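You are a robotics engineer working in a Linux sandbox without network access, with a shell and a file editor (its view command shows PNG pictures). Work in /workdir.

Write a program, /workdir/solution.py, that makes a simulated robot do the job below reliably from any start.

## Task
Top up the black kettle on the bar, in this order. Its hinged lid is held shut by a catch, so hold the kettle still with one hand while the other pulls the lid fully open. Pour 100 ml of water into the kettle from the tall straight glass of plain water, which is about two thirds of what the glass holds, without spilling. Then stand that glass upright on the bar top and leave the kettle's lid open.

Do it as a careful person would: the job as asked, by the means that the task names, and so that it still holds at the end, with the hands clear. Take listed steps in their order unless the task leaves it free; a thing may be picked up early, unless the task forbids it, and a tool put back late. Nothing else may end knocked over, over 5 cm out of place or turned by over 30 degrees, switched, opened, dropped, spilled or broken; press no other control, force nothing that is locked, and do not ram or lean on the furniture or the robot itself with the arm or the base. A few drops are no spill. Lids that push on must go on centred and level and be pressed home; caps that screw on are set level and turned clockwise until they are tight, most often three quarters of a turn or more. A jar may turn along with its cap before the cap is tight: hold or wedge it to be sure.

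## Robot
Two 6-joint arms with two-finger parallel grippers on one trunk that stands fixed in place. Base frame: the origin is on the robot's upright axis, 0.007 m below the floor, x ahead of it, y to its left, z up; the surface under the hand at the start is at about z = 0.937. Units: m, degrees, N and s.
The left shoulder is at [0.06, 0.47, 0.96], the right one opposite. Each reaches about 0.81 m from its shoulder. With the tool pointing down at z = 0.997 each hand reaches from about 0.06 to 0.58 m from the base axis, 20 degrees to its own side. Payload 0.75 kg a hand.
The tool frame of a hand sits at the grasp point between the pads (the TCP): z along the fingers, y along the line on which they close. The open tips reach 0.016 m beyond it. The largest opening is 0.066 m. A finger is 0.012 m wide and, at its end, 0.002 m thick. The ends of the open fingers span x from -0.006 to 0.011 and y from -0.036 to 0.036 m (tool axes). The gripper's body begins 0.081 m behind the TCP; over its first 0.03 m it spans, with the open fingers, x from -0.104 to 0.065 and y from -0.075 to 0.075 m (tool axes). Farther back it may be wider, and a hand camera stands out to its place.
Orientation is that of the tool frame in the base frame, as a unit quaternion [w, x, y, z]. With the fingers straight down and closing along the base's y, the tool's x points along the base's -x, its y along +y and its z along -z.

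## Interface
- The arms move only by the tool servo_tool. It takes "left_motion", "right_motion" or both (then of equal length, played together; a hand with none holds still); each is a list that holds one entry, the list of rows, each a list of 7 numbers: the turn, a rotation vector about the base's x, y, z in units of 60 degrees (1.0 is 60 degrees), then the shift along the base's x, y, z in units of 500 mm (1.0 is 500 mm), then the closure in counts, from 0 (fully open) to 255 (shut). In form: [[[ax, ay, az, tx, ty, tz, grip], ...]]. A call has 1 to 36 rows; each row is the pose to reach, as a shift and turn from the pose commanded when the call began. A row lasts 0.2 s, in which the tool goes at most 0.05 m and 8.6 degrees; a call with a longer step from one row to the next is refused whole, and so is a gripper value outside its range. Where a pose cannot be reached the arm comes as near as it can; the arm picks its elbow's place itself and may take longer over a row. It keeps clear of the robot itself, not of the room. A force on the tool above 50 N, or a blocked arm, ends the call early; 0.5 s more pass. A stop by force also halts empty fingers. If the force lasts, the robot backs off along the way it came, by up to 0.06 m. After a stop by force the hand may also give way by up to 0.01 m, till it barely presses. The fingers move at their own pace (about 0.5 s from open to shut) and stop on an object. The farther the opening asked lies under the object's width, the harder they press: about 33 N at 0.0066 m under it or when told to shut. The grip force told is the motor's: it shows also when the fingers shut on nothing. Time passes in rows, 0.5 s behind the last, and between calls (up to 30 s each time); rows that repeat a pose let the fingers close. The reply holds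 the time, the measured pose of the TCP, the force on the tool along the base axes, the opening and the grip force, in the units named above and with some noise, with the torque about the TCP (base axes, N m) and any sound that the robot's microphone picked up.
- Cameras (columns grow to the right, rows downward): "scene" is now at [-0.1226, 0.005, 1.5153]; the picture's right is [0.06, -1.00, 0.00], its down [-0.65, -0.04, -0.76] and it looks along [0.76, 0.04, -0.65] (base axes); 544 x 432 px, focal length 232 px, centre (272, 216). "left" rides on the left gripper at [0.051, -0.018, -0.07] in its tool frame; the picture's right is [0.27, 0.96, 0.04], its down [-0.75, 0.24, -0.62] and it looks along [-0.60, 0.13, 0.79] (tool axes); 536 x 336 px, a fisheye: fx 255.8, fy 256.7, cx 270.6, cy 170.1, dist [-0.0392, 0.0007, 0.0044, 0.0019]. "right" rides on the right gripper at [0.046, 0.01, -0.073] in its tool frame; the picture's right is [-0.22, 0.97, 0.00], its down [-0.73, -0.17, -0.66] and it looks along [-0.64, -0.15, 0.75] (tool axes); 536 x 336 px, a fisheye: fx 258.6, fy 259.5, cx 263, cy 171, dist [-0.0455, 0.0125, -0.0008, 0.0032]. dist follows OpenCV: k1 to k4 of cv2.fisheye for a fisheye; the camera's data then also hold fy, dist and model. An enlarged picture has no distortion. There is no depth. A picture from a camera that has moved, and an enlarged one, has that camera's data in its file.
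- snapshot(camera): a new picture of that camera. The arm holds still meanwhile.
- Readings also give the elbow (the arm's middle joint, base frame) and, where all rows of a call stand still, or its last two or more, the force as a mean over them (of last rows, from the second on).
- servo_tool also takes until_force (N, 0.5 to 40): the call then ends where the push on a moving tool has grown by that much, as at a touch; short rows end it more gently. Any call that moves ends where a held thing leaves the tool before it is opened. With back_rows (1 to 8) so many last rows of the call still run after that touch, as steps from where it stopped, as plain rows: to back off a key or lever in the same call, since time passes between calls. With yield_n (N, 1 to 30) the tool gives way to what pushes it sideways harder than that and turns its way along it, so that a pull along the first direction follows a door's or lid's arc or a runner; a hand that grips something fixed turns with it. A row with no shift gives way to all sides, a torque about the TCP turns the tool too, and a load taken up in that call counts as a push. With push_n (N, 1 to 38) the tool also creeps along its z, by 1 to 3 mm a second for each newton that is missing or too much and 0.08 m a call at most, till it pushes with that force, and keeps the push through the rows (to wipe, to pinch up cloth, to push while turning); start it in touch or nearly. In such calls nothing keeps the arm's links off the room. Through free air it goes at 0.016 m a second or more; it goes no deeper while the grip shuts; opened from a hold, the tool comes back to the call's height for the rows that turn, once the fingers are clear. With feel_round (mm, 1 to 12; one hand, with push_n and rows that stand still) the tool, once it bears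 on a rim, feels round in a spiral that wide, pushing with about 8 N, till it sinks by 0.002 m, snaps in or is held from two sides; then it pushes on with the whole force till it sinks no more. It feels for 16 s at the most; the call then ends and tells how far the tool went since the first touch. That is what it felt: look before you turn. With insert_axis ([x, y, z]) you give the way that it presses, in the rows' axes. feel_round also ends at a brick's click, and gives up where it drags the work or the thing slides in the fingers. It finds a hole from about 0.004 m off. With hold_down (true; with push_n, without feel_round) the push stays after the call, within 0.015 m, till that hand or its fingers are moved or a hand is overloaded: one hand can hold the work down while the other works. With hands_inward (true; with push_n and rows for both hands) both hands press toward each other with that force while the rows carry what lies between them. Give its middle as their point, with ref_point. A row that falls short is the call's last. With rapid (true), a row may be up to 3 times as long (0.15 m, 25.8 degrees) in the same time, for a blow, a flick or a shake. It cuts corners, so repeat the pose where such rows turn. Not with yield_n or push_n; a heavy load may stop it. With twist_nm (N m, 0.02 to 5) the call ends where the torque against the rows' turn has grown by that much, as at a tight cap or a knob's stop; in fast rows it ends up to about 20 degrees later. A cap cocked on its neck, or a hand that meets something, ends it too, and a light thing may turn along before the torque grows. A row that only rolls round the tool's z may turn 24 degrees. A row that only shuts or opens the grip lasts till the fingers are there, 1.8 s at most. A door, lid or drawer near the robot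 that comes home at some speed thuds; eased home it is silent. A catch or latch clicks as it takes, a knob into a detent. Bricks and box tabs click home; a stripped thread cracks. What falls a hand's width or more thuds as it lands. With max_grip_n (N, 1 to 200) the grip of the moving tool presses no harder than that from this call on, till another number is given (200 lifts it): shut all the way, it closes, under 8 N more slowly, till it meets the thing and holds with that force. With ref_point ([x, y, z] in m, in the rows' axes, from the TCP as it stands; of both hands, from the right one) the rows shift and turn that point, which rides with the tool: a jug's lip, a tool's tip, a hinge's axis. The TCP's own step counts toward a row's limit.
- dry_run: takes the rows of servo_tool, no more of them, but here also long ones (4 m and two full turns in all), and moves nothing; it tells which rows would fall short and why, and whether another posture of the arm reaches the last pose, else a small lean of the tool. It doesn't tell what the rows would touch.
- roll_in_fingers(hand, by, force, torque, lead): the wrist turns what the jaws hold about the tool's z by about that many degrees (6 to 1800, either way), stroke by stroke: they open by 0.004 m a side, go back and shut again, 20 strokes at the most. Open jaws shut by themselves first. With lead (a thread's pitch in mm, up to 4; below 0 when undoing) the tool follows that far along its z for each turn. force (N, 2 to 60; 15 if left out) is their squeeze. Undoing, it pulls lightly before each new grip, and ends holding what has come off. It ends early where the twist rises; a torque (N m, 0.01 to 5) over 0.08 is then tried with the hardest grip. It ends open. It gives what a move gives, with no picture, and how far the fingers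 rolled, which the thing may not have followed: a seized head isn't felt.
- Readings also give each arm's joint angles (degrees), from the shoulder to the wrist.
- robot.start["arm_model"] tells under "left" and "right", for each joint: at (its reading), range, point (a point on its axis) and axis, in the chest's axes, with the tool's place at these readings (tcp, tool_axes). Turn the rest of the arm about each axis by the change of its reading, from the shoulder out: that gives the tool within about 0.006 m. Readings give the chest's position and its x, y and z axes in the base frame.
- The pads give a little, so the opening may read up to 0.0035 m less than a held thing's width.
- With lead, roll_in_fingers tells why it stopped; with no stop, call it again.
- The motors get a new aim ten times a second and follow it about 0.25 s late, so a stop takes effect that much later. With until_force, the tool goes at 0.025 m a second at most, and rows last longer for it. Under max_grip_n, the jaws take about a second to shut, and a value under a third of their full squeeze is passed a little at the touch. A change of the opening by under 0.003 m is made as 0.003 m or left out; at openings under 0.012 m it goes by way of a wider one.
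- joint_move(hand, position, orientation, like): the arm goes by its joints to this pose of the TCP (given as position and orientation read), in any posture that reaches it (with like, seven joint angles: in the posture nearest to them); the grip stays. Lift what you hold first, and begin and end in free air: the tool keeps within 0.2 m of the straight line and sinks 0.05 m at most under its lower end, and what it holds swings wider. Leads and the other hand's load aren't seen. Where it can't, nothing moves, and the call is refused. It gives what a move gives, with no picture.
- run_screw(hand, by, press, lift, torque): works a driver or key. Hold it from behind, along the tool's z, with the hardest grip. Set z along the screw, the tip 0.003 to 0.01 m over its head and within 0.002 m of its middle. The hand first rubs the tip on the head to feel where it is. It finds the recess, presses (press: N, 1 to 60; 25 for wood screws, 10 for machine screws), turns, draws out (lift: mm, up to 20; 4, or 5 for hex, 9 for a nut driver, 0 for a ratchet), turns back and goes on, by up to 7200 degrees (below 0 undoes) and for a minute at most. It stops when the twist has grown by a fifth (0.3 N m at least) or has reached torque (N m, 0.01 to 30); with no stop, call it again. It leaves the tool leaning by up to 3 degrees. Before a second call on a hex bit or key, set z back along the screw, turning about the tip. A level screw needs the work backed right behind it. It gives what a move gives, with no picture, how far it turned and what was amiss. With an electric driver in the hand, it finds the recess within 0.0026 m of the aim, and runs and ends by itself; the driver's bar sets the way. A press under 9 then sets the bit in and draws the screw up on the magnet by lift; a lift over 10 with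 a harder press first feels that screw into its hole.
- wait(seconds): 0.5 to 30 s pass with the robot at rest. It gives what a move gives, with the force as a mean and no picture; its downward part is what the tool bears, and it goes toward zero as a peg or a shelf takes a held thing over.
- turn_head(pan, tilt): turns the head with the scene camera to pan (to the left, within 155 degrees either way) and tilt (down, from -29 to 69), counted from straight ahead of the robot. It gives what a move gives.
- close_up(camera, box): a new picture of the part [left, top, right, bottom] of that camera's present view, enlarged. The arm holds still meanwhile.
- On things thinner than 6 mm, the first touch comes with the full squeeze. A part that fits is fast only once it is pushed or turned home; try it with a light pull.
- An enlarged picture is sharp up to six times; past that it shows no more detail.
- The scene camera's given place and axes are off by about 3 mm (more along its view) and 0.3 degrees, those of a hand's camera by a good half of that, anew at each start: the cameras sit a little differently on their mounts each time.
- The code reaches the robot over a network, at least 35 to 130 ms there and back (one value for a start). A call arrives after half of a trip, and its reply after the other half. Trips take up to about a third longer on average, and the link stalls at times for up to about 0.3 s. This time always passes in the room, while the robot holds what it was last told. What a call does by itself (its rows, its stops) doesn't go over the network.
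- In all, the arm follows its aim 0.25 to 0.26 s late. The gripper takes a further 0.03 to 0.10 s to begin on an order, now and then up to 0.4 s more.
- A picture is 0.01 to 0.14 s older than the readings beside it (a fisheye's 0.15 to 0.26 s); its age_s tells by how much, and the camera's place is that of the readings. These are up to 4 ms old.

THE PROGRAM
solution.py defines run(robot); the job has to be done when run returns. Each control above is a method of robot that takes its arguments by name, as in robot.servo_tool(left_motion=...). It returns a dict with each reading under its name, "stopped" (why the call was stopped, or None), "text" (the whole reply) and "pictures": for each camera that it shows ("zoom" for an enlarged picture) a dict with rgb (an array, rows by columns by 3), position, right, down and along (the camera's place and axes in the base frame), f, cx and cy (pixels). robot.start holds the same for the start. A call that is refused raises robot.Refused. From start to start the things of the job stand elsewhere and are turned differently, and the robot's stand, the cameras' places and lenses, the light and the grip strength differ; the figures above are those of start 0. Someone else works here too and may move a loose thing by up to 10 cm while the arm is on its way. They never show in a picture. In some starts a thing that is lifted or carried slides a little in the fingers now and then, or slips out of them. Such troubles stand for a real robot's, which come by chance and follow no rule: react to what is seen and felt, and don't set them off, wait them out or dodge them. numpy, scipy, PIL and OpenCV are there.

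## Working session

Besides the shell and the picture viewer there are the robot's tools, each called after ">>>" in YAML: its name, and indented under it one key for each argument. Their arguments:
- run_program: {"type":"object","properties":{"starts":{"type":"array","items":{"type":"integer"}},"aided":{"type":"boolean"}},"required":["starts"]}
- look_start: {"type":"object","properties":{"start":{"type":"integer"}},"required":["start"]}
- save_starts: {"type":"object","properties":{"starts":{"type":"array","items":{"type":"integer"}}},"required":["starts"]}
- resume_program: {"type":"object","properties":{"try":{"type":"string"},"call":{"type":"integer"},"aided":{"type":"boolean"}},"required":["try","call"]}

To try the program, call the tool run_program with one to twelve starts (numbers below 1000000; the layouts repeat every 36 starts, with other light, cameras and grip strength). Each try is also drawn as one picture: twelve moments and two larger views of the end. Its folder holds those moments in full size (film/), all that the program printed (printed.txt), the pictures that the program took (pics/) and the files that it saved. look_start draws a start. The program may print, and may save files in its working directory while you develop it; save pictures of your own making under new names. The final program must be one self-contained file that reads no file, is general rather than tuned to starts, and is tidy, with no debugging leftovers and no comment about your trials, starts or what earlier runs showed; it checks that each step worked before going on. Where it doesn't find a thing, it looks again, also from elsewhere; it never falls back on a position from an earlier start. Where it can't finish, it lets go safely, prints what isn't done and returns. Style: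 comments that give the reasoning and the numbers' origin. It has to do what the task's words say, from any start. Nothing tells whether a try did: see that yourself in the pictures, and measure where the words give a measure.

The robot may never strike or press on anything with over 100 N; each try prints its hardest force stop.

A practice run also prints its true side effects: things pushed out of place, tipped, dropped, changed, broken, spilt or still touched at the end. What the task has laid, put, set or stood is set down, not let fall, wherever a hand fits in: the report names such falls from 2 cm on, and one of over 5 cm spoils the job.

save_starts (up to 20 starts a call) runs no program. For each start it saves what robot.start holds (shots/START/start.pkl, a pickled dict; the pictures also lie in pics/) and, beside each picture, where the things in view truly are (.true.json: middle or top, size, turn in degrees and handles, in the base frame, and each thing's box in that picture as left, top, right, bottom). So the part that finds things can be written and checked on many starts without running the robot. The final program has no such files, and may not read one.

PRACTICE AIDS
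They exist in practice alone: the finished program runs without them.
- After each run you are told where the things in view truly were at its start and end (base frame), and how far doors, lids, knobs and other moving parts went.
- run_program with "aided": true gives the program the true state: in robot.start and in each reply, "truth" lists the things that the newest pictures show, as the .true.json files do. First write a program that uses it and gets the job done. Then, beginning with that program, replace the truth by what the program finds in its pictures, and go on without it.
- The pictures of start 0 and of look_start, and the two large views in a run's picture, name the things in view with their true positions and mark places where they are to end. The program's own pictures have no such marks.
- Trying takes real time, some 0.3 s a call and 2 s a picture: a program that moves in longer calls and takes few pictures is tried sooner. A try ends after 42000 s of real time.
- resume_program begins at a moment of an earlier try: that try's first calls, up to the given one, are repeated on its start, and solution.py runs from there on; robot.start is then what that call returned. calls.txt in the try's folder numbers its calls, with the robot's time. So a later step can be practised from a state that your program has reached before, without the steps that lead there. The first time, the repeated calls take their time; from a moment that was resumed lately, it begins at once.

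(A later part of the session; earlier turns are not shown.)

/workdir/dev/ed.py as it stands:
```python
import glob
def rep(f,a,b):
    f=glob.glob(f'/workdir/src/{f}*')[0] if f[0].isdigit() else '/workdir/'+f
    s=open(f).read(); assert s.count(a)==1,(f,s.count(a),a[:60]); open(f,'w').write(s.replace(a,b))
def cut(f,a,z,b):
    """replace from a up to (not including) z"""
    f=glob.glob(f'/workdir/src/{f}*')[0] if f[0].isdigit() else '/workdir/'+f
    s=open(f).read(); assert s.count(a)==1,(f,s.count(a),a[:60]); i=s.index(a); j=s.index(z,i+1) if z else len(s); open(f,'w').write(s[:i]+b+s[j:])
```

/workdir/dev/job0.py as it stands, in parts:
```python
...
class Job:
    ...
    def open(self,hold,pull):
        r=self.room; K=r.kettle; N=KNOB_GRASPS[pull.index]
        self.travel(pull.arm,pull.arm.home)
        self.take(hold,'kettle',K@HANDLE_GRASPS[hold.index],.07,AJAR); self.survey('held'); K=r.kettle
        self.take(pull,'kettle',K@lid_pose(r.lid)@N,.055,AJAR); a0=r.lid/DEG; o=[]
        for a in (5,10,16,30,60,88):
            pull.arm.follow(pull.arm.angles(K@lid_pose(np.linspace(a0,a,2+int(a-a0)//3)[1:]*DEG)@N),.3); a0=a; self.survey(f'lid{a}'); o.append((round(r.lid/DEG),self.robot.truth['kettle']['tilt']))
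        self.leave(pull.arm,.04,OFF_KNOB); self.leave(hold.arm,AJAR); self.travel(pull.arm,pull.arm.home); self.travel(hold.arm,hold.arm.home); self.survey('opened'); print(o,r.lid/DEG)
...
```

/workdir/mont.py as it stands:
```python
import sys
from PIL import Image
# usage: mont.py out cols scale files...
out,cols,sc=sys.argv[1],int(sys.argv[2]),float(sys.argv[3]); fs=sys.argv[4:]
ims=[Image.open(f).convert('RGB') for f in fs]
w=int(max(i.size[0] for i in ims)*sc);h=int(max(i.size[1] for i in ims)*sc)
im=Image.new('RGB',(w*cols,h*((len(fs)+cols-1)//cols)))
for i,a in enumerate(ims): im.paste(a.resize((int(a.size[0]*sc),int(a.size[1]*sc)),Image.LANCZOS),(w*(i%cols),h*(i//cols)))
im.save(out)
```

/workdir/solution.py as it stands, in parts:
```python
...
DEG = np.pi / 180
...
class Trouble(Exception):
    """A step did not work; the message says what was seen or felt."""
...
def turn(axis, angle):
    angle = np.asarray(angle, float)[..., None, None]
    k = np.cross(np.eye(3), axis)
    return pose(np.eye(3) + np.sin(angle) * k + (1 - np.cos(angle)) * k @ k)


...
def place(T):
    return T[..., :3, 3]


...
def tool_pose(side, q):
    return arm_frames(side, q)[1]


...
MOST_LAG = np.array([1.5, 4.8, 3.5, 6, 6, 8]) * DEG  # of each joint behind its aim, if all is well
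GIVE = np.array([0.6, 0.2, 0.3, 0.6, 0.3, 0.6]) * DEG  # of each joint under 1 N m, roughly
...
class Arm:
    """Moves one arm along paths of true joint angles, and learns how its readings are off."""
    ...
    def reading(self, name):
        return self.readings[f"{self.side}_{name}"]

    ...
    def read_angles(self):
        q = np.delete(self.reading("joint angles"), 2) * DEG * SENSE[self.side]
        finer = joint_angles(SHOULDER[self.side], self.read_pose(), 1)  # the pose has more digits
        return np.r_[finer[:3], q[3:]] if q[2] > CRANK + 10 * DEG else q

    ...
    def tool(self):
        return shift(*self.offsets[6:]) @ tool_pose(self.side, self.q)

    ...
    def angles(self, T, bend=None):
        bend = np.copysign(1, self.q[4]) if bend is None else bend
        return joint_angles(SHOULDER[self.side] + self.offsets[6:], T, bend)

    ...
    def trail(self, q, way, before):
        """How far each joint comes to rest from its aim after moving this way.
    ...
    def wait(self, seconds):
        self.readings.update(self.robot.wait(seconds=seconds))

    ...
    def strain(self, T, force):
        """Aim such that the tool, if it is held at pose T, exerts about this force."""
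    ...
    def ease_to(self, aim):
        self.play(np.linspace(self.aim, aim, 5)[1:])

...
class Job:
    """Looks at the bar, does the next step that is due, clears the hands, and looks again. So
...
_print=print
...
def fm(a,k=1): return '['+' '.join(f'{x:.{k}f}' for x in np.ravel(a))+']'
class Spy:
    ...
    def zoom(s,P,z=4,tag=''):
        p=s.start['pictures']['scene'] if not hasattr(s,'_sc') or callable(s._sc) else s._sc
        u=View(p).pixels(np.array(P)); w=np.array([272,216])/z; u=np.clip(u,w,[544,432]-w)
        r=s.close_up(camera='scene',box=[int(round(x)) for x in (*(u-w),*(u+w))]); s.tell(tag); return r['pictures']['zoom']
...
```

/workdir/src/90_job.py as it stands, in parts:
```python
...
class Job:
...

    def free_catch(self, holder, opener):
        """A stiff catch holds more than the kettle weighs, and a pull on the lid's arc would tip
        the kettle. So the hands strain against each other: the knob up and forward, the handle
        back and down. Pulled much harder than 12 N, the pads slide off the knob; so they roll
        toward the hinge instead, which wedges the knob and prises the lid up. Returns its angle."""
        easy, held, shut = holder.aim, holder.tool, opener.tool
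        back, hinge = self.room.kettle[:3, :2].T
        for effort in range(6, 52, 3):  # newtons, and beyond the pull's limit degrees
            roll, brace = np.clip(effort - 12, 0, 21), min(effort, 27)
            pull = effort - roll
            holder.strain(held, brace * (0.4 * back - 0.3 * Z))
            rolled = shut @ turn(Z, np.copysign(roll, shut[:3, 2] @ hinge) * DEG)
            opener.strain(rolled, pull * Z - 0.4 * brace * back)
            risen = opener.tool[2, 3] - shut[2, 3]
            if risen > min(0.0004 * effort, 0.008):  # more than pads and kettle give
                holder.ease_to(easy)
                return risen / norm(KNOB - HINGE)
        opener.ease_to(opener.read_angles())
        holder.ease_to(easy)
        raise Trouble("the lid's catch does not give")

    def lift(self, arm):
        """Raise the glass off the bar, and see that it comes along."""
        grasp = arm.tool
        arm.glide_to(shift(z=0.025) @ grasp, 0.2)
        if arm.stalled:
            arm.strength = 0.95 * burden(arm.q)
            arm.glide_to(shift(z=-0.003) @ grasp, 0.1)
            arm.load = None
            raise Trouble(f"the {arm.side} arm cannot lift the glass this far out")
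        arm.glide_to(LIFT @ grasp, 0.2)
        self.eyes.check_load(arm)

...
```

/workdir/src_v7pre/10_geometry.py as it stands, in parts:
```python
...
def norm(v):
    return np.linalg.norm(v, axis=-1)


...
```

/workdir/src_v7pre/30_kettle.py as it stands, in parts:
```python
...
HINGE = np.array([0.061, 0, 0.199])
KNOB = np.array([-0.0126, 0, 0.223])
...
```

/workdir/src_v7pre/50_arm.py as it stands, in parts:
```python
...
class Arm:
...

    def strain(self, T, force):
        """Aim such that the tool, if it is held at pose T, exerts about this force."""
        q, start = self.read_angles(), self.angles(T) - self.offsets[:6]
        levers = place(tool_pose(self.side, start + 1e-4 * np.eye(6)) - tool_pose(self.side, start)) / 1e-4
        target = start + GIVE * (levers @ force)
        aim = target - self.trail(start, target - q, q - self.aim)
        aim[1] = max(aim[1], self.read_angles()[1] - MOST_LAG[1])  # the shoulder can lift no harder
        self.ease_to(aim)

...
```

```bash
cd /workdir && for r in 042_start168 041_start134 041_start142 041_start135 052_start162 051_start122 048_start134 053_start151; do echo $r $(grep -E 'OPEN|CATCH|SWING' runs/$r/log.txt | cut -c6-50 | tail -n 12 | tr '\n' '|'); done; grep -n -A16 "def free_catch" src_v4/90_job.py | tail -11;  grep -n -A12 "^def moments" src/10_geometry.py
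```

```text
042_start168 left (180,12,z0.08) 1.04 (282,22,z0.23) 0.88| 6 -1 15 0 0.1| 9 0 11 0 0.1| 12 0 14 0 0.1| 15 7 31 0 11.1| [0.1 2.1 -0.1 -0.4 0.1 1.7] 82.0 tilt 2|
041_start134 right (180,12,z0.08) 1.04 (120,22,z0.23) 0.92| 6 1 18 0 0.1| 9 0 16 0 0.1| 12 0 20 0 0.1| 15 1 24 0 0.1| 18 1 25 0 0.1| 21 1 27 0 0.3| 24 9 28 0 7.7| 27 14 33 0 11.8| [-0.0 -0.0 -0.4 -0.6 0.2 -2.0] 82.0 tilt 0| [-0.4 2.8 0.9 -0.1 -0.2 -0.6] 79.8 tilt 0|
041_start142 left (180,12,z0.08) 1.04 (246,16,z0.23) 0.66| 6 0 12 0 0.1| 9 0 15 0 0.1| 12 1 18 0 0.1| 15 1 20 0 0.1| 18 1 21 0 0.2| 21 6 29 0 4.5| 24 8 27 0 6.8| 27 9 27 0 7.7| 30 11 33 0 8.5| [-0.4 0.0 0.1 -0.0 0.4 1.8] 82.0 tilt 2| [-0.4 2.8 0.9 0.3 -0.4 -0.5] 81.5 tilt 1|
041_start135 right (180,12,z0.08) 1.04 (114,22,z0.23) 0.91| 6 0 17 0 0.0| 9 0 18 0 0.1| 12 1 19 0 0.1| 15 1 21 0 0.2| 18 1 27 0 0.2| 21 9 27 0 7.3| [0.5 -0.0 -0.4 -1.1 0.2 -2.2] 82.0 tilt 1| [0.4 2.9 1.2 0.1 -0.3 -0.6] 81.4 tilt 1|
052_start162 left (240,22,z0.23) 0 (240,22,z0.23) 0| 6 0 18 0 0.1| 9 1 21 0 0.1| 12 2 34 0 0.1| 15 2 22 0 0.1| 18 2 20 0 0.1| 21 3 20 0 0.1| 24 3 19 0 0.1| 27 4 20 0 0.0| 30 5 15 0 0.1| 33 13 10 0 6.3| [-0.4 -0.8 -0.6 0.8 0.3 -0.1] 82.0 tilt 0|
051_start122 left (270,16,z0.23) 0 (270,16,z0.23) 0| 6 0 16 0 0.1| 9 0 22 0 0.1| 12 1 20 1 0.1| 15 3 31 1 0.2| 18 3 29 2 0.2| 21 13 25 0 10.6| [-0.3 0.2 0.6 1.1 -0.3 1.6] 82.0 tilt 0| [0.2 2.7 0.0 -0.1 -0.2 0.6] 79.9 tilt 0|
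048_start134 right (120,22,z0.23) 0 (120,22,z0.23) 0| 6 1 18 0 0.0| 9 0 19 0 0.1| 12 0 28 0 0.1| 15 1 19 0 0.2| 18 12 19 0 9.3| [-0.1 -0.3 0.4 -0.1 0.3 -1.9] 82.0 tilt 0| [-0.5 2.9 0.9 -0.1 -0.2 -0.3] 79.8 tilt 0|
053_start151 left (180,12,z0.08) 1.04 (240,22,z0.23) 0.92| 6 1 14 0 0.1| 9 1 18 0 0.1| 12 1 21 0 0.1| 15 6 20 0 4.1| 18 8 16 0 6.8| [0.1 -0.1 0.2 0.8 0.4 2.0] 82.0 tilt 0| [0.4 2.8 1.0 0.2 -0.3 0.5] 80.5 tilt 0|
238-        for force in range(6, 37, 3):
239-            holder.strain(starts[0], force * (0.4 * back - 0.3 * Z))
240-            opener.strain(starts[1], force * (Z - 0.4 * back), 0.15 * force * hinge)
241-            risen = opener.tool[2, 3] - shut[2, 3]
242-            if risen > min(0.0004 * force, 0.01):  # more than pads and kettle give
243-                holder.ease_to(easy)
244-                return risen / norm(KNOB - HINGE)
245-        opener.ease_to(opener.read_angles())
246-        holder.ease_to(easy)
247-        raise Trouble("the lid's catch does not give")
248-
176:def moments(q):
177-    """The moments (N m) on the shoulder of the arm's own weight and of a full glass in the
178-    hand. The masses are estimates: upper arm 0.8, forearm 0.74, hand 0.71 and glass 0.42 kg."""
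179-    lean, slope = q[..., 1] + CRANK, q[..., 1] + q[..., 2]
180-    outward = np.sin(slope) * np.cos(q[..., 4]) + np.cos(slope) * np.sin(q[..., 4]) * np.cos(q[..., 3])
181-    spans = np.stack([UPPER_ARM * np.sin(lean), FOREARM * np.sin(slope), HAND * outward], -1)
182-    return spans @ [20.0, 11.5, 3.6], spans @ [4.1, 4.1, 3.7]
183-
184-
185-def burden(q):
186-    """How hard it is to carry the glass at these joint angles; 1 is as much as is asked of an arm.
187-
188-    The shoulder's motor stalls when it has to lift about 11.6 N m. The glass also adds to the
```

```bash
cd /workdir && cat > dev/e3.txt <<'EOF'

def _fc(self, holder, opener):
    easy, held, shut = holder.aim, holder.tool, opener.tool
    back, hinge = self.room.kettle[:3, :2].T; q0=opener.read_angles()
    for pull,brace,fwd,roll in SCHEME:
        holder.strain(held, brace * (0.4 * back - 0.3 * Z))
        rolled = shut @ turn(Z, np.copysign(roll, shut[:3, 2] @ hinge) * DEG)
        _st(opener,rolled, pull * Z - 0.4 * fwd * back); opener.wait(.5)
        risen = opener.tool[2, 3] - shut[2, 3]
        _print(pull,roll,f'{risen*1e3:.0f}',fm((opener.aim-opener.read_angles())/DEG),fm((opener.read_angles()-q0)[1:4]/DEG),fm(opener.reading('contact_force'),0),fm(np.array(opener.reading('ft_torque'))@self.room.kettle[:3,:3]))
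        if risen > .009: break
    S.zoom(place(opener.tool),4)
    raise Trouble(f"{S.truth['kettle lid']['now']} {S.truth['kettle']['tilt']}")
def _st(self,T,force):
        q, start = self.read_angles(), self.angles(T) - self.offsets[:6]
        levers = place(tool_pose(self.side, start + 1e-4 * np.eye(6)) - tool_pose(self.side, start)) / 1e-4
        target = start + GIVE * (levers @ force)
        aim = target - self.trail(start, target - q, q - self.aim)
        aim[1] = max(aim[1], self.read_angles()[1] - MOST_LAG[1])
        self.ease_to(aim)
Arm.strain=_st
Job.free_catch=_fc
EOF
cat > dev/e3.sh <<'EOF'
python3 dev/e2.py 068_start168 043_start162 039_start122 040_start127 041_start134 041_start142 >/dev/null; cat dev/e3.txt >> solution.py; echo "SCHEME=$1" >> solution.py
EOF
sh dev/e3.sh "[(0,0,0,0)]+[(p,p,p,0) for p in (6,9,12,15,18,21,24)]"
```

```text
(no output)
```

>>> resume_program:
  try: "068_start168"
  call: 45
  aided: true

```text
start 168: the program ran to its end; ended at 134 s after 26 calls; force stops 0; side effects: kettle lid is still touched; kettle is still touched; picture: runs/073_start168/film.png
truly, at the start (base frame, m): kettle middle [0.436, -0.07, 1.033], turned 174.0 degrees; kettle lid middle [0.464, -0.073, 1.134], turned to -0.0 degrees (shut 0.0, open 82.0); tall glass middle [0.59, -0.056, 1.01], turned 146.0 degrees; right bar cupboard drawer middle [0.531, -0.4, 0.782], slid to 0.0 (shut 0.0, open 0.455)
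truly, at the end (base frame, m): kettle middle [0.436, -0.071, 1.033], turned 175.0 degrees; kettle lid middle [0.463, -0.074, 1.147], turned to 13.4 degrees (shut 0.0, open 82.0); tall glass middle [0.59, -0.056, 1.01], turned 146.0 degrees; kettle switch middle [0.421, 0.028, 0.957], turned to 0.0 degrees (shut 0.0, open 14.0); top left bar cupboard drawer middle [0.556, 0.199, 0.782], slid to 0.0 (shut 0.0, open 0.455); mixing glass middle [0.852, -0.108, 1.01], turned -150.0 degrees; right bar cupboard drawer middle [0.531, -0.4, 0.782], slid to 0.0 (shut 0.0, open 0.455)
truly, parts that move: kettle lid turns from 0 (shut) to 82 (open) degrees: -0 at the start, -0 to 13.4 on the way, 13.4 at the end; right bar cupboard drawer slides from 0 (shut) to 455 (open) mm: 0 at the start, 0 to 0 on the way, 0 at the end; kettle switch turns from 0 (shut) to 14 (open) degrees: 0 at the start, 0 to 0 on the way, 0 at the end; top left bar cupboard drawer slides from 0 (shut) to 455 (open) mm: 0 at the start, 0 to 0 on the way, 0 at the end
0 0 -0 [0.1 -0.4 -0.4 0.4 -0.6 -0.2] [0.1 -0.1 0.0] [-24 -12 -3] [-0.2 0.1 -0.3]
6 0 -0 [-0.8 -3.4 -1.8 0.9 -0.5 -0.1] [-0.1 0.2 -0.2] [-6 1 -10] [-0.1 0.0 -0.2]
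9 0 0 [-1.1 -3.9 -1.4 1.8 -0.8 -0.2] [0.0 -0.5 -0.8] [3 6 -9] [0.2 -0.1 0.3]
12 0 0 [-1.4 -4.2 -1.7 2.0 -0.9 -0.4] [0.1 -0.6 -0.8] [-7 3 -14] [0.4 0.0 -0.2]
15 0 -0 [-1.7 -4.5 -2.0 2.4 -1.1 -0.4] [0.1 -0.6 -0.9] [-22 -3 -26] [-0.2 0.0 -0.3]
18 0 0 [-2.0 -4.8 -2.0 2.9 -1.4 -0.1] [0.1 -0.9 -1.1] [-10 3 -19] [0.6 0.0 0.2]
21 0 18 [-2.4 -4.0 -1.6 1.5 -1.9 0.4] [-0.7 -1.7 0.5] [-4 6 -15] [0.5 0.2 0.4]
13.4 0
```

```bash
cd /workdir; tail -1 solution.py
```

```text
SCHEME=[(0,0,0,0)]+[(p,p,p,0) for p in (6,9,12,15,18,21,24)]
```

>>> resume_program:
  try: "043_start162"
  call: 70
  aided: true

```text
start 162: the program ran to its end; ended at 189 s after 24 calls; force stops 1, the hardest at 50 N; side effects: kettle was pushed out of place; kettle lid is still touched; kettle is still touched; picture: runs/074_start162/film.png
truly, at the start (base frame, m): kettle middle [0.573, -0.18, 1.022], turned -77.0 degrees; kettle lid middle [0.567, -0.153, 1.123], turned to -0.0 degrees (shut 0.0, open 82.0); tall glass middle [0.693, 0.313, 0.999], turned -83.0 degrees; bar top top [0.781, 0.019, 0.924], turned -96.0 degrees; kettle switch middle [0.484, -0.225, 0.946], turned to -0.0 degrees (shut 0.0, open 14.0); light switch rocker middle [0.573, -0.724, 1.287], turned to 7.0 degrees (shut -7.0, open 7.0)
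truly, at the end (base frame, m): kettle middle [0.48, -0.103, 1.023], turned -167.0 degrees; kettle lid middle [0.506, -0.098, 1.124], turned to 0.0 degrees (shut 0.0, open 82.0); tall glass middle [0.693, 0.313, 0.999], turned -83.0 degrees; bar top top [0.781, 0.019, 0.924], turned -96.0 degrees; kettle switch middle [0.435, -0.014, 0.947], turned to 0.0 degrees (shut 0.0, open 14.0); right bar cupboard drawer middle [0.625, -0.267, 0.772], slid to 0.0 (shut 0.0, open 0.455)
truly, parts that move: kettle lid turns from 0 (shut) to 82 (open) degrees: -0 at the start, -0 to 0.2 on the way, 0 at the end; kettle switch turns from 0 (shut) to 14 (open) degrees: -0 at the start, -0 to -0 on the way, 0 at the end; light switch rocker turns from -7 (shut) to 7 (open) degrees: 7 at the start, 7 to 7 on the way, 7 at the end; right bar cupboard drawer slides from 0 (shut) to 455 (open) mm: 0 at the start, 0 to 0 on the way, 0 at the end
0 0 0 [0.2 -0.5 -0.3 0.7 0.1 -0.5] [0.0 -0.0 0.0] [-3 -4 1] [-0.1 -0.2 0.4]
6 0 0 [-0.5 -3.4 -1.4 1.4 0.7 -0.4] [0.0 -0.4 -0.7] [-5 -1 -17] [-0.2 -0.1 -0.1]
9 0 1 [-0.7 -3.7 -1.6 2.1 1.1 -0.5] [-0.1 -0.5 -1.1] [4 3 -12] [0.2 -0.4 0.5]
12 0 2 [-0.8 -4.0 -1.8 2.6 1.3 -0.4] [-0.0 -0.8 -1.4] [-20 -6 -29] [-0.3 0.0 -0.4]
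15 0 2 [-1.0 -4.3 -2.0 2.9 1.6 0.0] [0.0 -0.9 -1.4] [-16 -4 -29] [0.0 -0.1 -0.0]
18 0 2 [-1.2 -4.6 -2.4 3.1 1.7 0.2] [0.0 -0.9 -1.4] [-21 -8 -32] [0.1 -0.1 0.3]
stopped in row 4 (right hand): the force on the tool passed its limit at 50 N (the readings are from after the stop); the commanded pose is now the measured one
```

```bash
cd /workdir; python3 - <<'EOF'
exec(open('dev/ed.py').read())
rep('dev/e3.txt',"""        rolled = shut @ turn(Z, np.copysign(roll, shut[:3, 2] @ hinge) * DEG)
        _st(opener,rolled, pull * Z - 0.4 * fwd * back)""","""        _st(opener,shut, pull * Z - 0.4 * fwd * back,roll*Z)""")
rep('dev/e3.txt',"def _st(self,T,force):","def _st(self,T,force,more=0*Z):")
rep('dev/e3.txt',"GIVE * (levers @ force)","GIVE * (levers @ force + levers @ more * [0,0,0,1,1,1])")
EOF
sh dev/e3.sh "[(p,p,p,0) for p in (6,12)]+[(12,min(27,12+w/2),12,w) for w in range(8,60,8)]"
```

```text
(no output)
```

>>> resume_program:
  try: "043_start162"
  call: 70
  aided: true

```text
start 162: the program ran to its end; ended at 190 s after 26 calls; force stops 0; side effects: kettle was pushed out of place; kettle lid is still touched; kettle is still touched; picture: runs/075_start162/film.png
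truly, at the start (base frame, m): kettle middle [0.573, -0.18, 1.022], turned -77.0 degrees; kettle lid middle [0.567, -0.153, 1.123], turned to -0.0 degrees (shut 0.0, open 82.0); tall glass middle [0.693, 0.313, 0.999], turned -83.0 degrees; bar top top [0.781, 0.019, 0.924], turned -96.0 degrees; kettle switch middle [0.484, -0.225, 0.946], turned to -0.0 degrees (shut 0.0, open 14.0); light switch rocker middle [0.573, -0.724, 1.287], turned to 7.0 degrees (shut -7.0, open 7.0)
truly, at the end (base frame, m): kettle middle [0.477, -0.104, 1.023], turned -167.0 degrees; kettle lid middle [0.504, -0.099, 1.124], turned to 0.2 degrees (shut 0.0, open 82.0); tall glass middle [0.693, 0.313, 0.999], turned -83.0 degrees; bar top top [0.781, 0.019, 0.924], turned -96.0 degrees; kettle switch middle [0.433, -0.015, 0.947], turned to 0.0 degrees (shut 0.0, open 14.0); right bar cupboard drawer middle [0.625, -0.267, 0.772], slid to 0.0 (shut 0.0, open 0.455)
truly, parts that move: kettle lid turns from 0 (shut) to 82 (open) degrees: -0 at the start, -0 to 0.2 on the way, 0.2 at the end; kettle switch turns from 0 (shut) to 14 (open) degrees: -0 at the start, -0 to -0 on the way, 0 at the end; light switch rocker turns from -7 (shut) to 7 (open) degrees: 7 at the start, 7 to 7 on the way, 7 at the end; right bar cupboard drawer slides from 0 (shut) to 455 (open) mm: 0 at the start, 0 to 0 on the way, 0 at the end
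6 0 1 [-0.6 -3.4 -1.4 1.6 0.6 -0.6] [-0.0 -0.4 -0.9] [-7 -4 -18] [-0.2 -0.2 0.3]
12 0 1 [-0.9 -3.9 -1.9 2.7 1.2 -0.2] [-0.1 -0.7 -1.5] [-13 -2 -25] [0.2 0.1 -0.3]
12 8 1 [-0.9 -3.9 -1.9 3.4 1.3 -0.1] [-0.1 -0.6 -1.5] [-9 -1 -22] [0.3 0.0 0.0]
12 16 5 [-0.9 -4.0 -1.7 2.9 1.4 0.2] [0.0 -0.8 -0.3] [-7 -2 -20] [0.3 -0.1 0.3]
12 24 6 [-1.0 -4.0 -1.7 3.0 1.5 -0.2] [-0.0 -0.8 0.3] [-2 0 -18] [0.0 -0.3 0.7]
12 32 7 [-1.1 -3.9 -1.9 3.2 1.7 -0.1] [-0.1 -0.7 0.8] [-4 -2 -18] [0.3 -0.3 0.7]
12 40 9 [-1.0 -4.0 -1.8 3.2 1.6 -0.1] [-0.0 -0.7 1.5] [-7 -2 -20] [0.3 -0.3 0.5]
0.2 1
```

>>> resume_program:
  try: "068_start168"
  call: 45
  aided: true

```text
start 168: the program ran to its end; ended at 123 s after 17 calls; force stops 0; side effects: kettle lid is still touched; kettle is still touched; picture: runs/076_start168/film.png
truly, at the start (base frame, m): kettle middle [0.436, -0.07, 1.033], turned 174.0 degrees; kettle lid middle [0.464, -0.073, 1.134], turned to -0.0 degrees (shut 0.0, open 82.0); tall glass middle [0.59, -0.056, 1.01], turned 146.0 degrees; right bar cupboard drawer middle [0.531, -0.4, 0.782], slid to 0.0 (shut 0.0, open 0.455)
truly, at the end (base frame, m): kettle middle [0.436, -0.071, 1.033], turned 175.0 degrees; kettle lid middle [0.462, -0.073, 1.145], turned to 11.4 degrees (shut 0.0, open 82.0); tall glass middle [0.59, -0.056, 1.01], turned 146.0 degrees; kettle switch middle [0.42, 0.028, 0.957], turned to 0.0 degrees (shut 0.0, open 14.0); top left bar cupboard drawer middle [0.556, 0.199, 0.782], slid to 0.0 (shut 0.0, open 0.455); mixing glass middle [0.852, -0.108, 1.01], turned -150.0 degrees; right bar cupboard drawer middle [0.531, -0.4, 0.782], slid to 0.0 (shut 0.0, open 0.455)
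truly, parts that move: kettle lid turns from 0 (shut) to 82 (open) degrees: -0 at the start, -0 to 11.4 on the way, 11.4 at the end; right bar cupboard drawer slides from 0 (shut) to 455 (open) mm: 0 at the start, 0 to 0 on the way, 0 at the end; kettle switch turns from 0 (shut) to 14 (open) degrees: 0 at the start, 0 to 0 on the way, 0 at the end; top left bar cupboard drawer slides from 0 (shut) to 455 (open) mm: 0 at the start, 0 to 0 on the way, 0 at the end
6 0 -0 [-0.8 -3.5 -1.5 1.1 -0.6 -0.3] [-0.0 -0.1 -0.4] [-1 3 -8] [-0.1 -0.1 -0.1]
12 0 -0 [-1.4 -4.2 -1.8 1.9 -1.0 -0.3] [0.1 -0.5 -0.7] [-21 -3 -23] [-0.2 0.0 -0.5]
12 8 0 [-1.4 -4.2 -1.7 2.8 -1.2 -0.3] [0.1 -0.5 -0.7] [-14 -1 -19] [0.4 0.1 -0.1]
12 16 15 [-1.5 -3.2 -1.8 1.7 -1.1 0.9] [-0.9 -0.5 1.2] [-14 -2 -18] [0.2 0.5 -0.4]
11.4 0
```

```bash
cd /workdir; python3 - <<'EOF'
exec(open('dev/ed.py').read())
rep('dev/e3.txt',"_st(opener,shut, pull * Z - 0.4 * fwd * back,roll*Z)","_st(opener,shut @ turn(Z, np.copysign(roll, shut[:3, 2] @ hinge) * DEG), pull * Z - 0.4 * fwd * back,more*Z)")
rep('dev/e3.txt',"fwd,roll in","fwd,more,roll in")
rep('dev/e3.txt',"""_print(pull,roll,f'{risen*1e3:.0f}',fm((opener.aim-opener.read_angles())/DEG),fm((opener.read_angles()-q0)[1:4]/DEG),fm(opener.reading('contact_force'),0),fm(np.array(opener.reading('ft_torque'))@self.room.kettle[:3,:3]))""",
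"""_print(more,roll,f'{risen*1e3:.0f}',fm((opener.aim-opener.read_angles())[3:]/DEG),round(opener.reading('contact_force')[2]),opener.gap,S.truth['kettle']['tilt'])""")
EOF
sh dev/e3.sh "[(6,6,6,0,0)]+[(12,min(27,12+w/2),12,w,w) for w in range(0,41,5)]"
```

```text
(no output)
```

>>> resume_program:
  try: "043_start162"
  call: 70
  aided: true

```text
start 162: the program ran to its end; ended at 201 s after 35 calls; force stops 0; side effects: kettle was pushed out of place; kettle lid is still touched; kettle is still touched; picture: runs/077_start162/film.png
truly, at the start (base frame, m): kettle middle [0.573, -0.18, 1.022], turned -77.0 degrees; kettle lid middle [0.567, -0.153, 1.123], turned to -0.0 degrees (shut 0.0, open 82.0); tall glass middle [0.693, 0.313, 0.999], turned -83.0 degrees; bar top top [0.781, 0.019, 0.924], turned -96.0 degrees; kettle switch middle [0.484, -0.225, 0.946], turned to -0.0 degrees (shut 0.0, open 14.0); light switch rocker middle [0.573, -0.724, 1.287], turned to 7.0 degrees (shut -7.0, open 7.0)
truly, at the end (base frame, m): kettle middle [0.48, -0.102, 1.022], turned -166.0 degrees; kettle lid middle [0.508, -0.096, 1.123], turned to 0.1 degrees (shut 0.0, open 82.0); tall glass middle [0.693, 0.313, 0.999], turned -83.0 degrees; bar top top [0.781, 0.019, 0.924], turned -96.0 degrees; kettle switch middle [0.434, -0.014, 0.947], turned to 0.0 degrees (shut 0.0, open 14.0); right bar cupboard drawer middle [0.625, -0.267, 0.772], slid to 0.0 (shut 0.0, open 0.455)
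truly, parts that move: kettle lid turns from 0 (shut) to 82 (open) degrees: -0 at the start, -0 to 0.2 on the way, 0.1 at the end; kettle switch turns from 0 (shut) to 14 (open) degrees: -0 at the start, -0 to -0 on the way, 0 at the end; light switch rocker turns from -7 (shut) to 7 (open) degrees: 7 at the start, 7 to 7 on the way, 7 at the end; right bar cupboard drawer slides from 0 (shut) to 455 (open) mm: 0 at the start, 0 to 0 on the way, 0 at the end
0 0 0 [1.6 0.7 -0.6] -10 0.0223 0
0 0 1 [2.5 1.2 -0.5] -31 0.0223 0
5 5 2 [2.5 1.4 0.2] -16 0.0222 1
10 10 4 [2.6 1.3 -0.1] -18 0.0221 1
15 15 4 [2.7 1.4 0.0] -20 0.0217 1
20 20 4 [2.9 1.5 0.2] -26 0.0208 0
25 25 6 [3.1 1.6 0.2] -19 0.0203 0
30 30 6 [3.3 1.6 -0.1] -18 0.0199 0
35 35 6 [3.6 1.7 -0.5] -22 0.0193 0
40 40 7 [3.5 1.8 0.3] -16 0.0181 0
0.1 0
```

```bash
cd /workdir; ls runs/075_start162/pics runs/077_start162/pics | head; python3 mont.py pics/a.png 2 0.8 runs/075_start162/pics/*zoom.png runs/077_start162/pics/*zoom.png; grep '^  #.* r ' runs/052_start162/log.txt | sed -n '1,11p' | cut -c1-70
```

```text
runs/075_start162/pics:
095_left.json
095_left.png
096_right.json
096_right.png
097_scene.json
097_scene.png
121_zoom.json
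121_zoom.png

  #2 r t164.7 [0.518 -0.104 1.159] F [-5 -4 -17] gap 0.0223 22.8  
  #4 r t167.5 [0.518 -0.104 1.160] F [-8 -0 -19] gap 0.0223 23.1  
  #7 r t170.4 [0.517 -0.105 1.160] F [-19 -5 -28] gap 0.0223 23.3  
  #10 r t173.4 [0.519 -0.104 1.160] F [19 10 -3] gap 0.0223 23.3  
  #13 r t176.3 [0.519 -0.104 1.160] F [16 10 -4] gap 0.0222 23.6  
  #16 r t179.3 [0.520 -0.105 1.161] F [16 11 -4] gap 0.0221 22.6  
  #19 r t182.2 [0.520 -0.105 1.161] F [15 10 -6] gap 0.0219 23.2  
  #22 r t185.2 [0.520 -0.106 1.161] F [15 12 -5] gap 0.0217 22.9  
  #25 r t188.1 [0.520 -0.107 1.163] F [12 9 -3] gap 0.0216 23.0  
  #28 r t191.0 [0.518 -0.108 1.170] F [6 8 -3] gap 0.0217 23.3  
  #31 r t200.4 [0.472 -0.128 1.209] F [19 9 6] gap 0.0219 22.8  
```

View /workdir/pics/a.png

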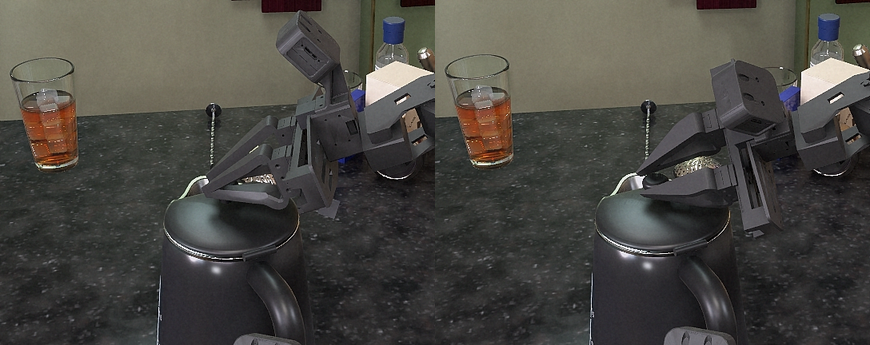

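```bash
cd /workdir; sh dev/e3.sh "[(6,6,6,0,0)]+[(12,min(27,12+w/2),min(20,12+w/6),w,min(w,30)) for w in range(0,91,10)]"
```

```text
(no output)
```

>>> resume_program:
  try: "043_start162"
  call: 70
  aided: true

```text
start 162: the program ran to its end; ended at 190 s after 26 calls; force stops 0; side effects: kettle was pushed out of place; kettle lid is still touched; kettle is still touched; picture: runs/078_start162/film.png
truly, at the start (base frame, m): kettle middle [0.573, -0.18, 1.022], turned -77.0 degrees; kettle lid middle [0.567, -0.153, 1.123], turned to -0.0 degrees (shut 0.0, open 82.0); tall glass middle [0.693, 0.313, 0.999], turned -83.0 degrees; bar top top [0.781, 0.019, 0.924], turned -96.0 degrees; kettle switch middle [0.484, -0.225, 0.946], turned to -0.0 degrees (shut 0.0, open 14.0); light switch rocker middle [0.573, -0.724, 1.287], turned to 7.0 degrees (shut -7.0, open 7.0)
truly, at the end (base frame, m): kettle middle [0.481, -0.101, 1.023], turned -166.0 degrees; kettle lid middle [0.508, -0.095, 1.133], turned to 9.6 degrees (shut 0.0, open 82.0); tall glass middle [0.693, 0.313, 0.999], turned -83.0 degrees; bar top top [0.781, 0.019, 0.924], turned -96.0 degrees; kettle switch middle [0.434, -0.014, 0.947], turned to 0.0 degrees (shut 0.0, open 14.0); right bar cupboard drawer middle [0.625, -0.267, 0.772], slid to 0.0 (shut 0.0, open 0.455)
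truly, parts that move: kettle lid turns from 0 (shut) to 82 (open) degrees: -0 at the start, -0 to 9.6 on the way, 9.6 at the end; kettle switch turns from 0 (shut) to 14 (open) degrees: -0 at the start, -0 to -0 on the way, 0 at the end; light switch rocker turns from -7 (shut) to 7 (open) degrees: 7 at the start, 7 to 7 on the way, 7 at the end; right bar cupboard drawer slides from 0 (shut) to 455 (open) mm: 0 at the start, 0 to 0 on the way, 0 at the end
0 0 0 [1.6 0.7 -0.6] -12 0.0223 0
0 0 1 [2.6 1.2 -0.6] -29 0.0223 0
10 10 4 [2.8 1.5 -0.3] -24 0.0221 1
20 20 6 [3.1 1.8 0.5] -16 0.0208 0
30 30 7 [3.5 1.8 -0.2] -20 0.0199 0
40 30 6 [4.1 2.0 0.2] -25 0.0198 0
50 30 17 [2.2 2.0 0.9] -18 0.0203 0
9.6 0
```

```bash
cd /workdir; python3 - <<'EOF'
exec(open('dev/ed.py').read())
cut('90','    def free_catch(','    def lift(','''    def free_catch(self, holder, opener):
        """A stiff catch holds more than the kettle weighs, and a pull on the lid's arc would tip
        the kettle. So the hands strain against each other: the knob up and forward, the handle
        back and down. Past 12 N the wrist prises on alone, as the elbow's friction would trip the
        force stop, and the pads roll under the load, or they slide off. Returns the lid's angle."""
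        easy, held, shut = holder.aim, holder.tool, opener.tool
        back, hinge = self.room.kettle[:3, :2].T
        for effort in (6, 9, *range(12, 93, 8)):
            pull, prise = min(effort, 12), max(effort - 12, 0)
            holder.strain(held, min(pull + prise / 2, 27) * (0.4 * back - 0.3 * Z))
            rolled = shut @ turn(Z, np.copysign(min(prise, 30), shut[:3, 2] @ hinge) * DEG)
            opener.strain(rolled, pull * Z - 0.4 * (pull + prise / 6) * back, prise)
            risen = opener.tool[2, 3] - shut[2, 3]
            if risen > min(0.0004 * effort, 0.01):  # more than pads and kettle give
                holder.ease_to(easy)
                return risen / norm(KNOB - HINGE)
        opener.ease_to(opener.read_angles())
        holder.ease_to(easy)
        raise Trouble("the lid's catch does not give")

''')
rep('50','''    def strain(self, T, force):
        """Aim such that the tool, if it is held at pose T, exerts about this force."""
''','''    def strain(self, T, force, prise=0):
        """Aim such that the tool, if it is held at pose T, exerts about this force. The wrist
        aims for `prise` newtons more upward; as everything gives, about a fifth of that arrives."""
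''')
rep('50','GIVE * (levers @ force)','GIVE * (levers @ force + np.r_[0, 0, 0, prise * levers[3:, 2]])')
EOF
python3 dev/e2.py 068_start168 043_start162 039_start122 040_start127 041_start134 041_start142 >/dev/null
```

```text
(no output)
```

>>> resume_program:
  try: "068_start168"
  call: 45
  aided: true

```text
start 168: the program crashed; ended at 110 s after 6 calls; force stops 0; side effects: kettle lid is still touched; kettle is still touched; picture: runs/079_start168/film.png
truly, at the start (base frame, m): kettle middle [0.436, -0.07, 1.033], turned 174.0 degrees; kettle lid middle [0.464, -0.073, 1.134], turned to -0.0 degrees (shut 0.0, open 82.0); tall glass middle [0.59, -0.056, 1.01], turned 146.0 degrees; right bar cupboard drawer middle [0.531, -0.4, 0.782], slid to 0.0 (shut 0.0, open 0.455)
truly, at the end (base frame, m): kettle middle [0.436, -0.071, 1.033], turned 175.0 degrees; kettle lid middle [0.464, -0.074, 1.134], turned to 0.0 degrees (shut 0.0, open 82.0); tall glass middle [0.59, -0.056, 1.01], turned 146.0 degrees; kettle switch middle [0.421, 0.028, 0.957], turned to 0.0 degrees (shut 0.0, open 14.0); top left bar cupboard drawer middle [0.556, 0.199, 0.782], slid to 0.0 (shut 0.0, open 0.455); mixing glass middle [0.852, -0.108, 1.01], turned -150.0 degrees; right bar cupboard drawer middle [0.531, -0.4, 0.782], slid to 0.0 (shut 0.0, open 0.455)
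truly, parts that move: kettle lid turns from 0 (shut) to 82 (open) degrees: -0 at the start, -0 to -0 on the way, 0 at the end; right bar cupboard drawer slides from 0 (shut) to 455 (open) mm: 0 at the start, 0 to 0 on the way, 0 at the end; kettle switch turns from 0 (shut) to 14 (open) degrees: 0 at the start, 0 to 0 on the way, 0 at the end; top left bar cupboard drawer slides from 0 (shut) to 455 (open) mm: 0 at the start, 0 to 0 on the way, 0 at the end
Traceback (most recent call last):
  File "solution.py", line 2053, in run
    try: J.open_lid(Way(0,holder,0,0,G,0),Way(0,opener,0,0,G,0)); J.engaged=[(holder,AJAR,BACK),(opener,AJAR,OFF_KNOB)]; J.clear_hands()
         ~~~~~~~~~~^^^^^^^^^^^^^^^^^^^^^^^^^^^^^^^^^^^^^^^^^^^^^
  File "solution.py", line 1949, in g
    r=f(*a,**k)
  File "solution.py", line 1797, in open_lid
    angle = self.free_catch(hold.arm, pull.arm)
  File "solution.py", line 1817, in free_catch
    opener.strain(rolled, pull * Z - 0.4 * (pull + prise / 6) * back, prise)
    ~~~~~~~~~~~~~^^^^^^^^^^^^^^^^^^^^^^^^^^^^^^^^^^^^^^^^^^^^^^^^^^^^^^^^^^^
  File "solution.py", line 1950, in g
    if after: after(r,*a,**k)
              ~~~~~^^^^^^^^^^
TypeError: _fo() takes 4 positional arguments but 5 were given
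```

>>> resume_program:
  try: "043_start162"
  call: 70
  aided: true

```text
start 162: the program crashed; ended at 165 s after 6 calls; force stops 0; side effects: kettle was pushed out of place; kettle lid is still touched; kettle is still touched; picture: runs/080_start162/film.png
truly, at the start (base frame, m): kettle middle [0.573, -0.18, 1.022], turned -77.0 degrees; kettle lid middle [0.567, -0.153, 1.123], turned to -0.0 degrees (shut 0.0, open 82.0); tall glass middle [0.693, 0.313, 0.999], turned -83.0 degrees; bar top top [0.781, 0.019, 0.924], turned -96.0 degrees; kettle switch middle [0.484, -0.225, 0.946], turned to -0.0 degrees (shut 0.0, open 14.0); light switch rocker middle [0.573, -0.724, 1.287], turned to 7.0 degrees (shut -7.0, open 7.0)
truly, at the end (base frame, m): kettle middle [0.481, -0.103, 1.023], turned -166.0 degrees; kettle lid middle [0.508, -0.097, 1.124], turned to 0.1 degrees (shut 0.0, open 82.0); tall glass middle [0.693, 0.313, 0.999], turned -83.0 degrees; bar top top [0.781, 0.019, 0.924], turned -96.0 degrees; kettle switch middle [0.435, -0.015, 0.946], turned to 0.0 degrees (shut 0.0, open 14.0); right bar cupboard drawer middle [0.625, -0.267, 0.772], slid to 0.0 (shut 0.0, open 0.455)
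truly, parts that move: kettle lid turns from 0 (shut) to 82 (open) degrees: -0 at the start, -0 to 0.1 on the way, 0.1 at the end; kettle switch turns from 0 (shut) to 14 (open) degrees: -0 at the start, -0 to -0 on the way, 0 at the end; light switch rocker turns from -7 (shut) to 7 (open) degrees: 7 at the start, 7 to 7 on the way, 7 at the end; right bar cupboard drawer slides from 0 (shut) to 455 (open) mm: 0 at the start, 0 to 0 on the way, 0 at the end
Traceback (most recent call last):
  File "solution.py", line 2053, in run
    try: J.open_lid(Way(0,holder,0,0,G,0),Way(0,opener,0,0,G,0)); J.engaged=[(holder,AJAR,BACK),(opener,AJAR,OFF_KNOB)]; J.clear_hands()
         ~~~~~~~~~~^^^^^^^^^^^^^^^^^^^^^^^^^^^^^^^^^^^^^^^^^^^^^
  File "solution.py", line 1949, in g
    r=f(*a,**k)
  File "solution.py", line 1797, in open_lid
    angle = self.free_catch(hold.arm, pull.arm)
  File "solution.py", line 1817, in free_catch
    opener.strain(rolled, pull * Z - 0.4 * (pull + prise / 6) * back, prise)
    ~~~~~~~~~~~~~^^^^^^^^^^^^^^^^^^^^^^^^^^^^^^^^^^^^^^^^^^^^^^^^^^^^^^^^^^^
  File "solution.py", line 1950, in g
    if after: after(r,*a,**k)
              ~~~~~^^^^^^^^^^
TypeError: _fo() takes 4 positional arguments but 5 were given
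```

>>> resume_program:
  try: "039_start122"
  call: 30
  aided: true

```text
start 122: the program crashed; ended at 59 s after 6 calls; force stops 0; side effects: kettle lid is still touched; kettle is still touched; picture: runs/081_start122/film.png
truly, at the start (base frame, m): kettle middle [0.498, -0.084, 1.033], turned 105.0 degrees; kettle lid middle [0.505, -0.111, 1.133], turned to -0.0 degrees (shut 0.0, open 82.0); tall glass middle [0.587, 0.092, 1.01], turned -165.0 degrees; hip flask cap middle [0.694, -0.491, 1.027], turned -113.0 degrees; right bar cupboard drawer middle [0.486, -0.376, 0.782], slid to 0.0 (shut 0.0, open 0.455); round hip flask middle [0.694, -0.491, 0.982], turned -113.0 degrees
truly, at the end (base frame, m): kettle middle [0.5, -0.083, 1.033], turned 104.0 degrees; kettle lid middle [0.506, -0.11, 1.134], turned to 0.1 degrees (shut 0.0, open 82.0); tall glass middle [0.587, 0.092, 1.01], turned -165.0 degrees; bar top top [0.64, -0.089, 0.935], turned -95.0 degrees; kettle switch middle [0.588, -0.036, 0.957], turned to 0.0 degrees (shut 0.0, open 14.0); top left bar cupboard drawer middle [0.541, 0.221, 0.782], slid to 0.0 (shut 0.0, open 0.455); julep strainer middle [0.82, -0.3, 0.946], turned -104.0 degrees; mixing glass middle [0.885, -0.022, 1.009], turned -125.0 degrees; hip flask cap middle [0.694, -0.491, 1.027], turned -113.0 degrees; bar spoon middle [0.855, -0.242, 0.943], turned 157.0 degrees; round hip flask middle [0.694, -0.491, 0.982], turned -113.0 degrees
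truly, parts that move: kettle lid turns from 0 (shut) to 82 (open) degrees: -0 at the start, -0 to 0.1 on the way, 0.1 at the end; right bar cupboard drawer slides from 0 (shut) to 455 (open) mm: 0 at the start, 0 to 0 on the way, 0 at the end; kettle switch turns from 0 (shut) to 14 (open) degrees: -0 at the start, -0 to -0 on the way, 0 at the end; top left bar cupboard drawer slides from 0 (shut) to 455 (open) mm: 0 at the start, 0 to 0 on the way, 0 at the end
Traceback (most recent call last):
  File "solution.py", line 2053, in run
    try: J.open_lid(Way(0,holder,0,0,G,0),Way(0,opener,0,0,G,0)); J.engaged=[(holder,AJAR,BACK),(opener,AJAR,OFF_KNOB)]; J.clear_hands()
         ~~~~~~~~~~^^^^^^^^^^^^^^^^^^^^^^^^^^^^^^^^^^^^^^^^^^^^^
  File "solution.py", line 1949, in g
    r=f(*a,**k)
  File "solution.py", line 1797, in open_lid
    angle = self.free_catch(hold.arm, pull.arm)
  File "solution.py", line 1817, in free_catch
    opener.strain(rolled, pull * Z - 0.4 * (pull + prise / 6) * back, prise)
    ~~~~~~~~~~~~~^^^^^^^^^^^^^^^^^^^^^^^^^^^^^^^^^^^^^^^^^^^^^^^^^^^^^^^^^^^
  File "solution.py", line 1950, in g
    if after: after(r,*a,**k)
              ~~~~~^^^^^^^^^^
TypeError: _fo() takes 4 positional arguments but 5 were given
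```

```bash
cd /workdir && grep -n "def _fo" dev/trace.py && sed -i -E 's/^def _fo\(([^)]*)\):/def _fo(\1,*_):/' dev/trace.py && grep -n "def _fo" dev/trace.py && python3 dev/e2.py 068_start168 043_start162 039_start122 040_start127 041_start134 041_start142 >/dev/null
```

```text
61:def _fo(r,a,st,F):
61:def _fo(r,a,st,F,*_):
```

>>> resume_program:
  try: "068_start168"
  call: 45
  aided: true

```text
start 168: the program ran to its end; ended at 180 s after 48 calls; force stops 0; side effects: none; picture: runs/082_start168/film.png
truly, at the start (base frame, m): kettle middle [0.436, -0.07, 1.033], turned 174.0 degrees; kettle lid middle [0.464, -0.073, 1.134], turned to -0.0 degrees (shut 0.0, open 82.0); tall glass middle [0.59, -0.056, 1.01], turned 146.0 degrees; right bar cupboard drawer middle [0.531, -0.4, 0.782], slid to 0.0 (shut 0.0, open 0.455)
truly, at the end (base frame, m): kettle middle [0.437, -0.069, 1.033], turned 176.0 degrees; kettle lid middle [0.465, -0.072, 1.137], turned to 2.9 degrees (shut 0.0, open 82.0); tall glass middle [0.59, -0.056, 1.01], turned 146.0 degrees
truly, parts that move: kettle lid turns from 0 (shut) to 82 (open) degrees: -0 at the start, -0 to 71.3 on the way, 2.9 at the end; right bar cupboard drawer slides from 0 (shut) to 455 (open) mm: 0 at the start, 0 to 0 on the way, 0 at the end; kettle switch turns from 0 (shut) to 14 (open) degrees: 0 at the start, 0 to 0 on the way, 0 at the end; top left bar cupboard drawer slides from 0 (shut) to 455 (open) mm: 0 at the start, 0 to 0 on the way, 0 at the end
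6 0 15 0 0.1 | 9 0 28 0 0.1 | 12 0 35 0 0.1 | 20 2 18 0 0.1 | 28 3 22 0 0.1 | 36 4 22 0 0.2 | 44 5 27 0 0.2 | 52 16 20 0 9.9 | ] 71.3 tilt 3 | ] 68.5 tilt 3 | ] 65.9 tilt 3
```

```bash
cd /workdir; grep -A14 "CATCH 52" runs/082_start168/log.txt | cut -c1-110; grep -B3 -A2 SWING runs/042_start168/log.txt | cut -c1-110; grep '^  #.* l ' runs/082_start168/log.txt | sed -n '1p;8p' | cut -c1-80; python3 mont.py pics/a.png 2 0.8 $(ls runs/082_start168/pics/*zoom.png | head -1)
```

```text
CATCH 52 16 20 0 9.9
  #24 l t131.7 [0.379 -0.050 1.010] F [-1 9 5] gap 0.0156 33.1  
  #25 r t139.5 [0.432 -0.075 1.196] F [23 13 7] gap 0.0221 30.9  
  #26 r t143.1 [0.388 -0.069 1.204] F [18 16 7] gap 0.0221 30.8  
TRUTH  K [0.432, -0.073, 1.036] 174.0 3 lid 71.3 G [0.59, -0.056, 1.01] 0
SWING [-0.4 2.1 -0.3 -0.8 0.2 -0.2] 71.3 tilt 3
P0 follow [0.57] 143 [4 4 1 2] lid 82/71.3 tilt 3/2.8
  #29 r t145.1 [0.392 -0.070 1.204] F [-10 -7 -8] gap 0.0221 31.6  
TRUTH  K [0.432, -0.073, 1.035] 174.0 3 lid 68.5 G [0.59, -0.056, 1.01] 0
SWING [-0.0 -0.0 0.8 -0.4 0.1 -1.0] 68.5 tilt 3
P1 follow [0.55] 133 [4 4 1 2] lid 82/68.5 tilt 3/2.7
  #32 r t147.0 [0.396 -0.070 1.204] F [-11 -6 -7] gap 0.0221 31.6  
TRUTH  K [0.433, -0.073, 1.035] 174.0 3 lid 65.9 G [0.59, -0.056, 1.01] 0
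SWING [0.1 -0.0 0.9 -0.7 -0.2 -1.0] 65.9 tilt 3
P2 follow [0.56] 141 [3 4 1 2] lid 82/65.9 tilt 3/2.6
  #54 r t104.6 [0.400 -0.067 1.203] F [14 14 8] gap 0.0224 32.7  
  #55 r t106.6 [0.386 -0.068 1.203] F [17 14 7] gap 0.0228 32.9  
TRUTH  K [0.436, -0.072, 1.034] 174.0 2 lid 82.0 G [0.59, -0.056, 1.01] 0
SWING [0.1 2.1 -0.1 -0.4 0.1 1.7] 82.0 tilt 2
P18 follow [0.66] 177 [-0 3 -2 2] lid 82/82.0 tilt 2/1.3
  #58 r t108.5 [0.385 -0.068 1.203] F [14 11 7] gap 0.0456 0.1  
  #1 l t108.3 [0.375 -0.050 1.005] F [6 -5 9] gap 0.0156 33.1  
  #21 l t128.8 [0.375 -0.050 1.005] F [18 1 14] gap 0.0156 32.8  
```

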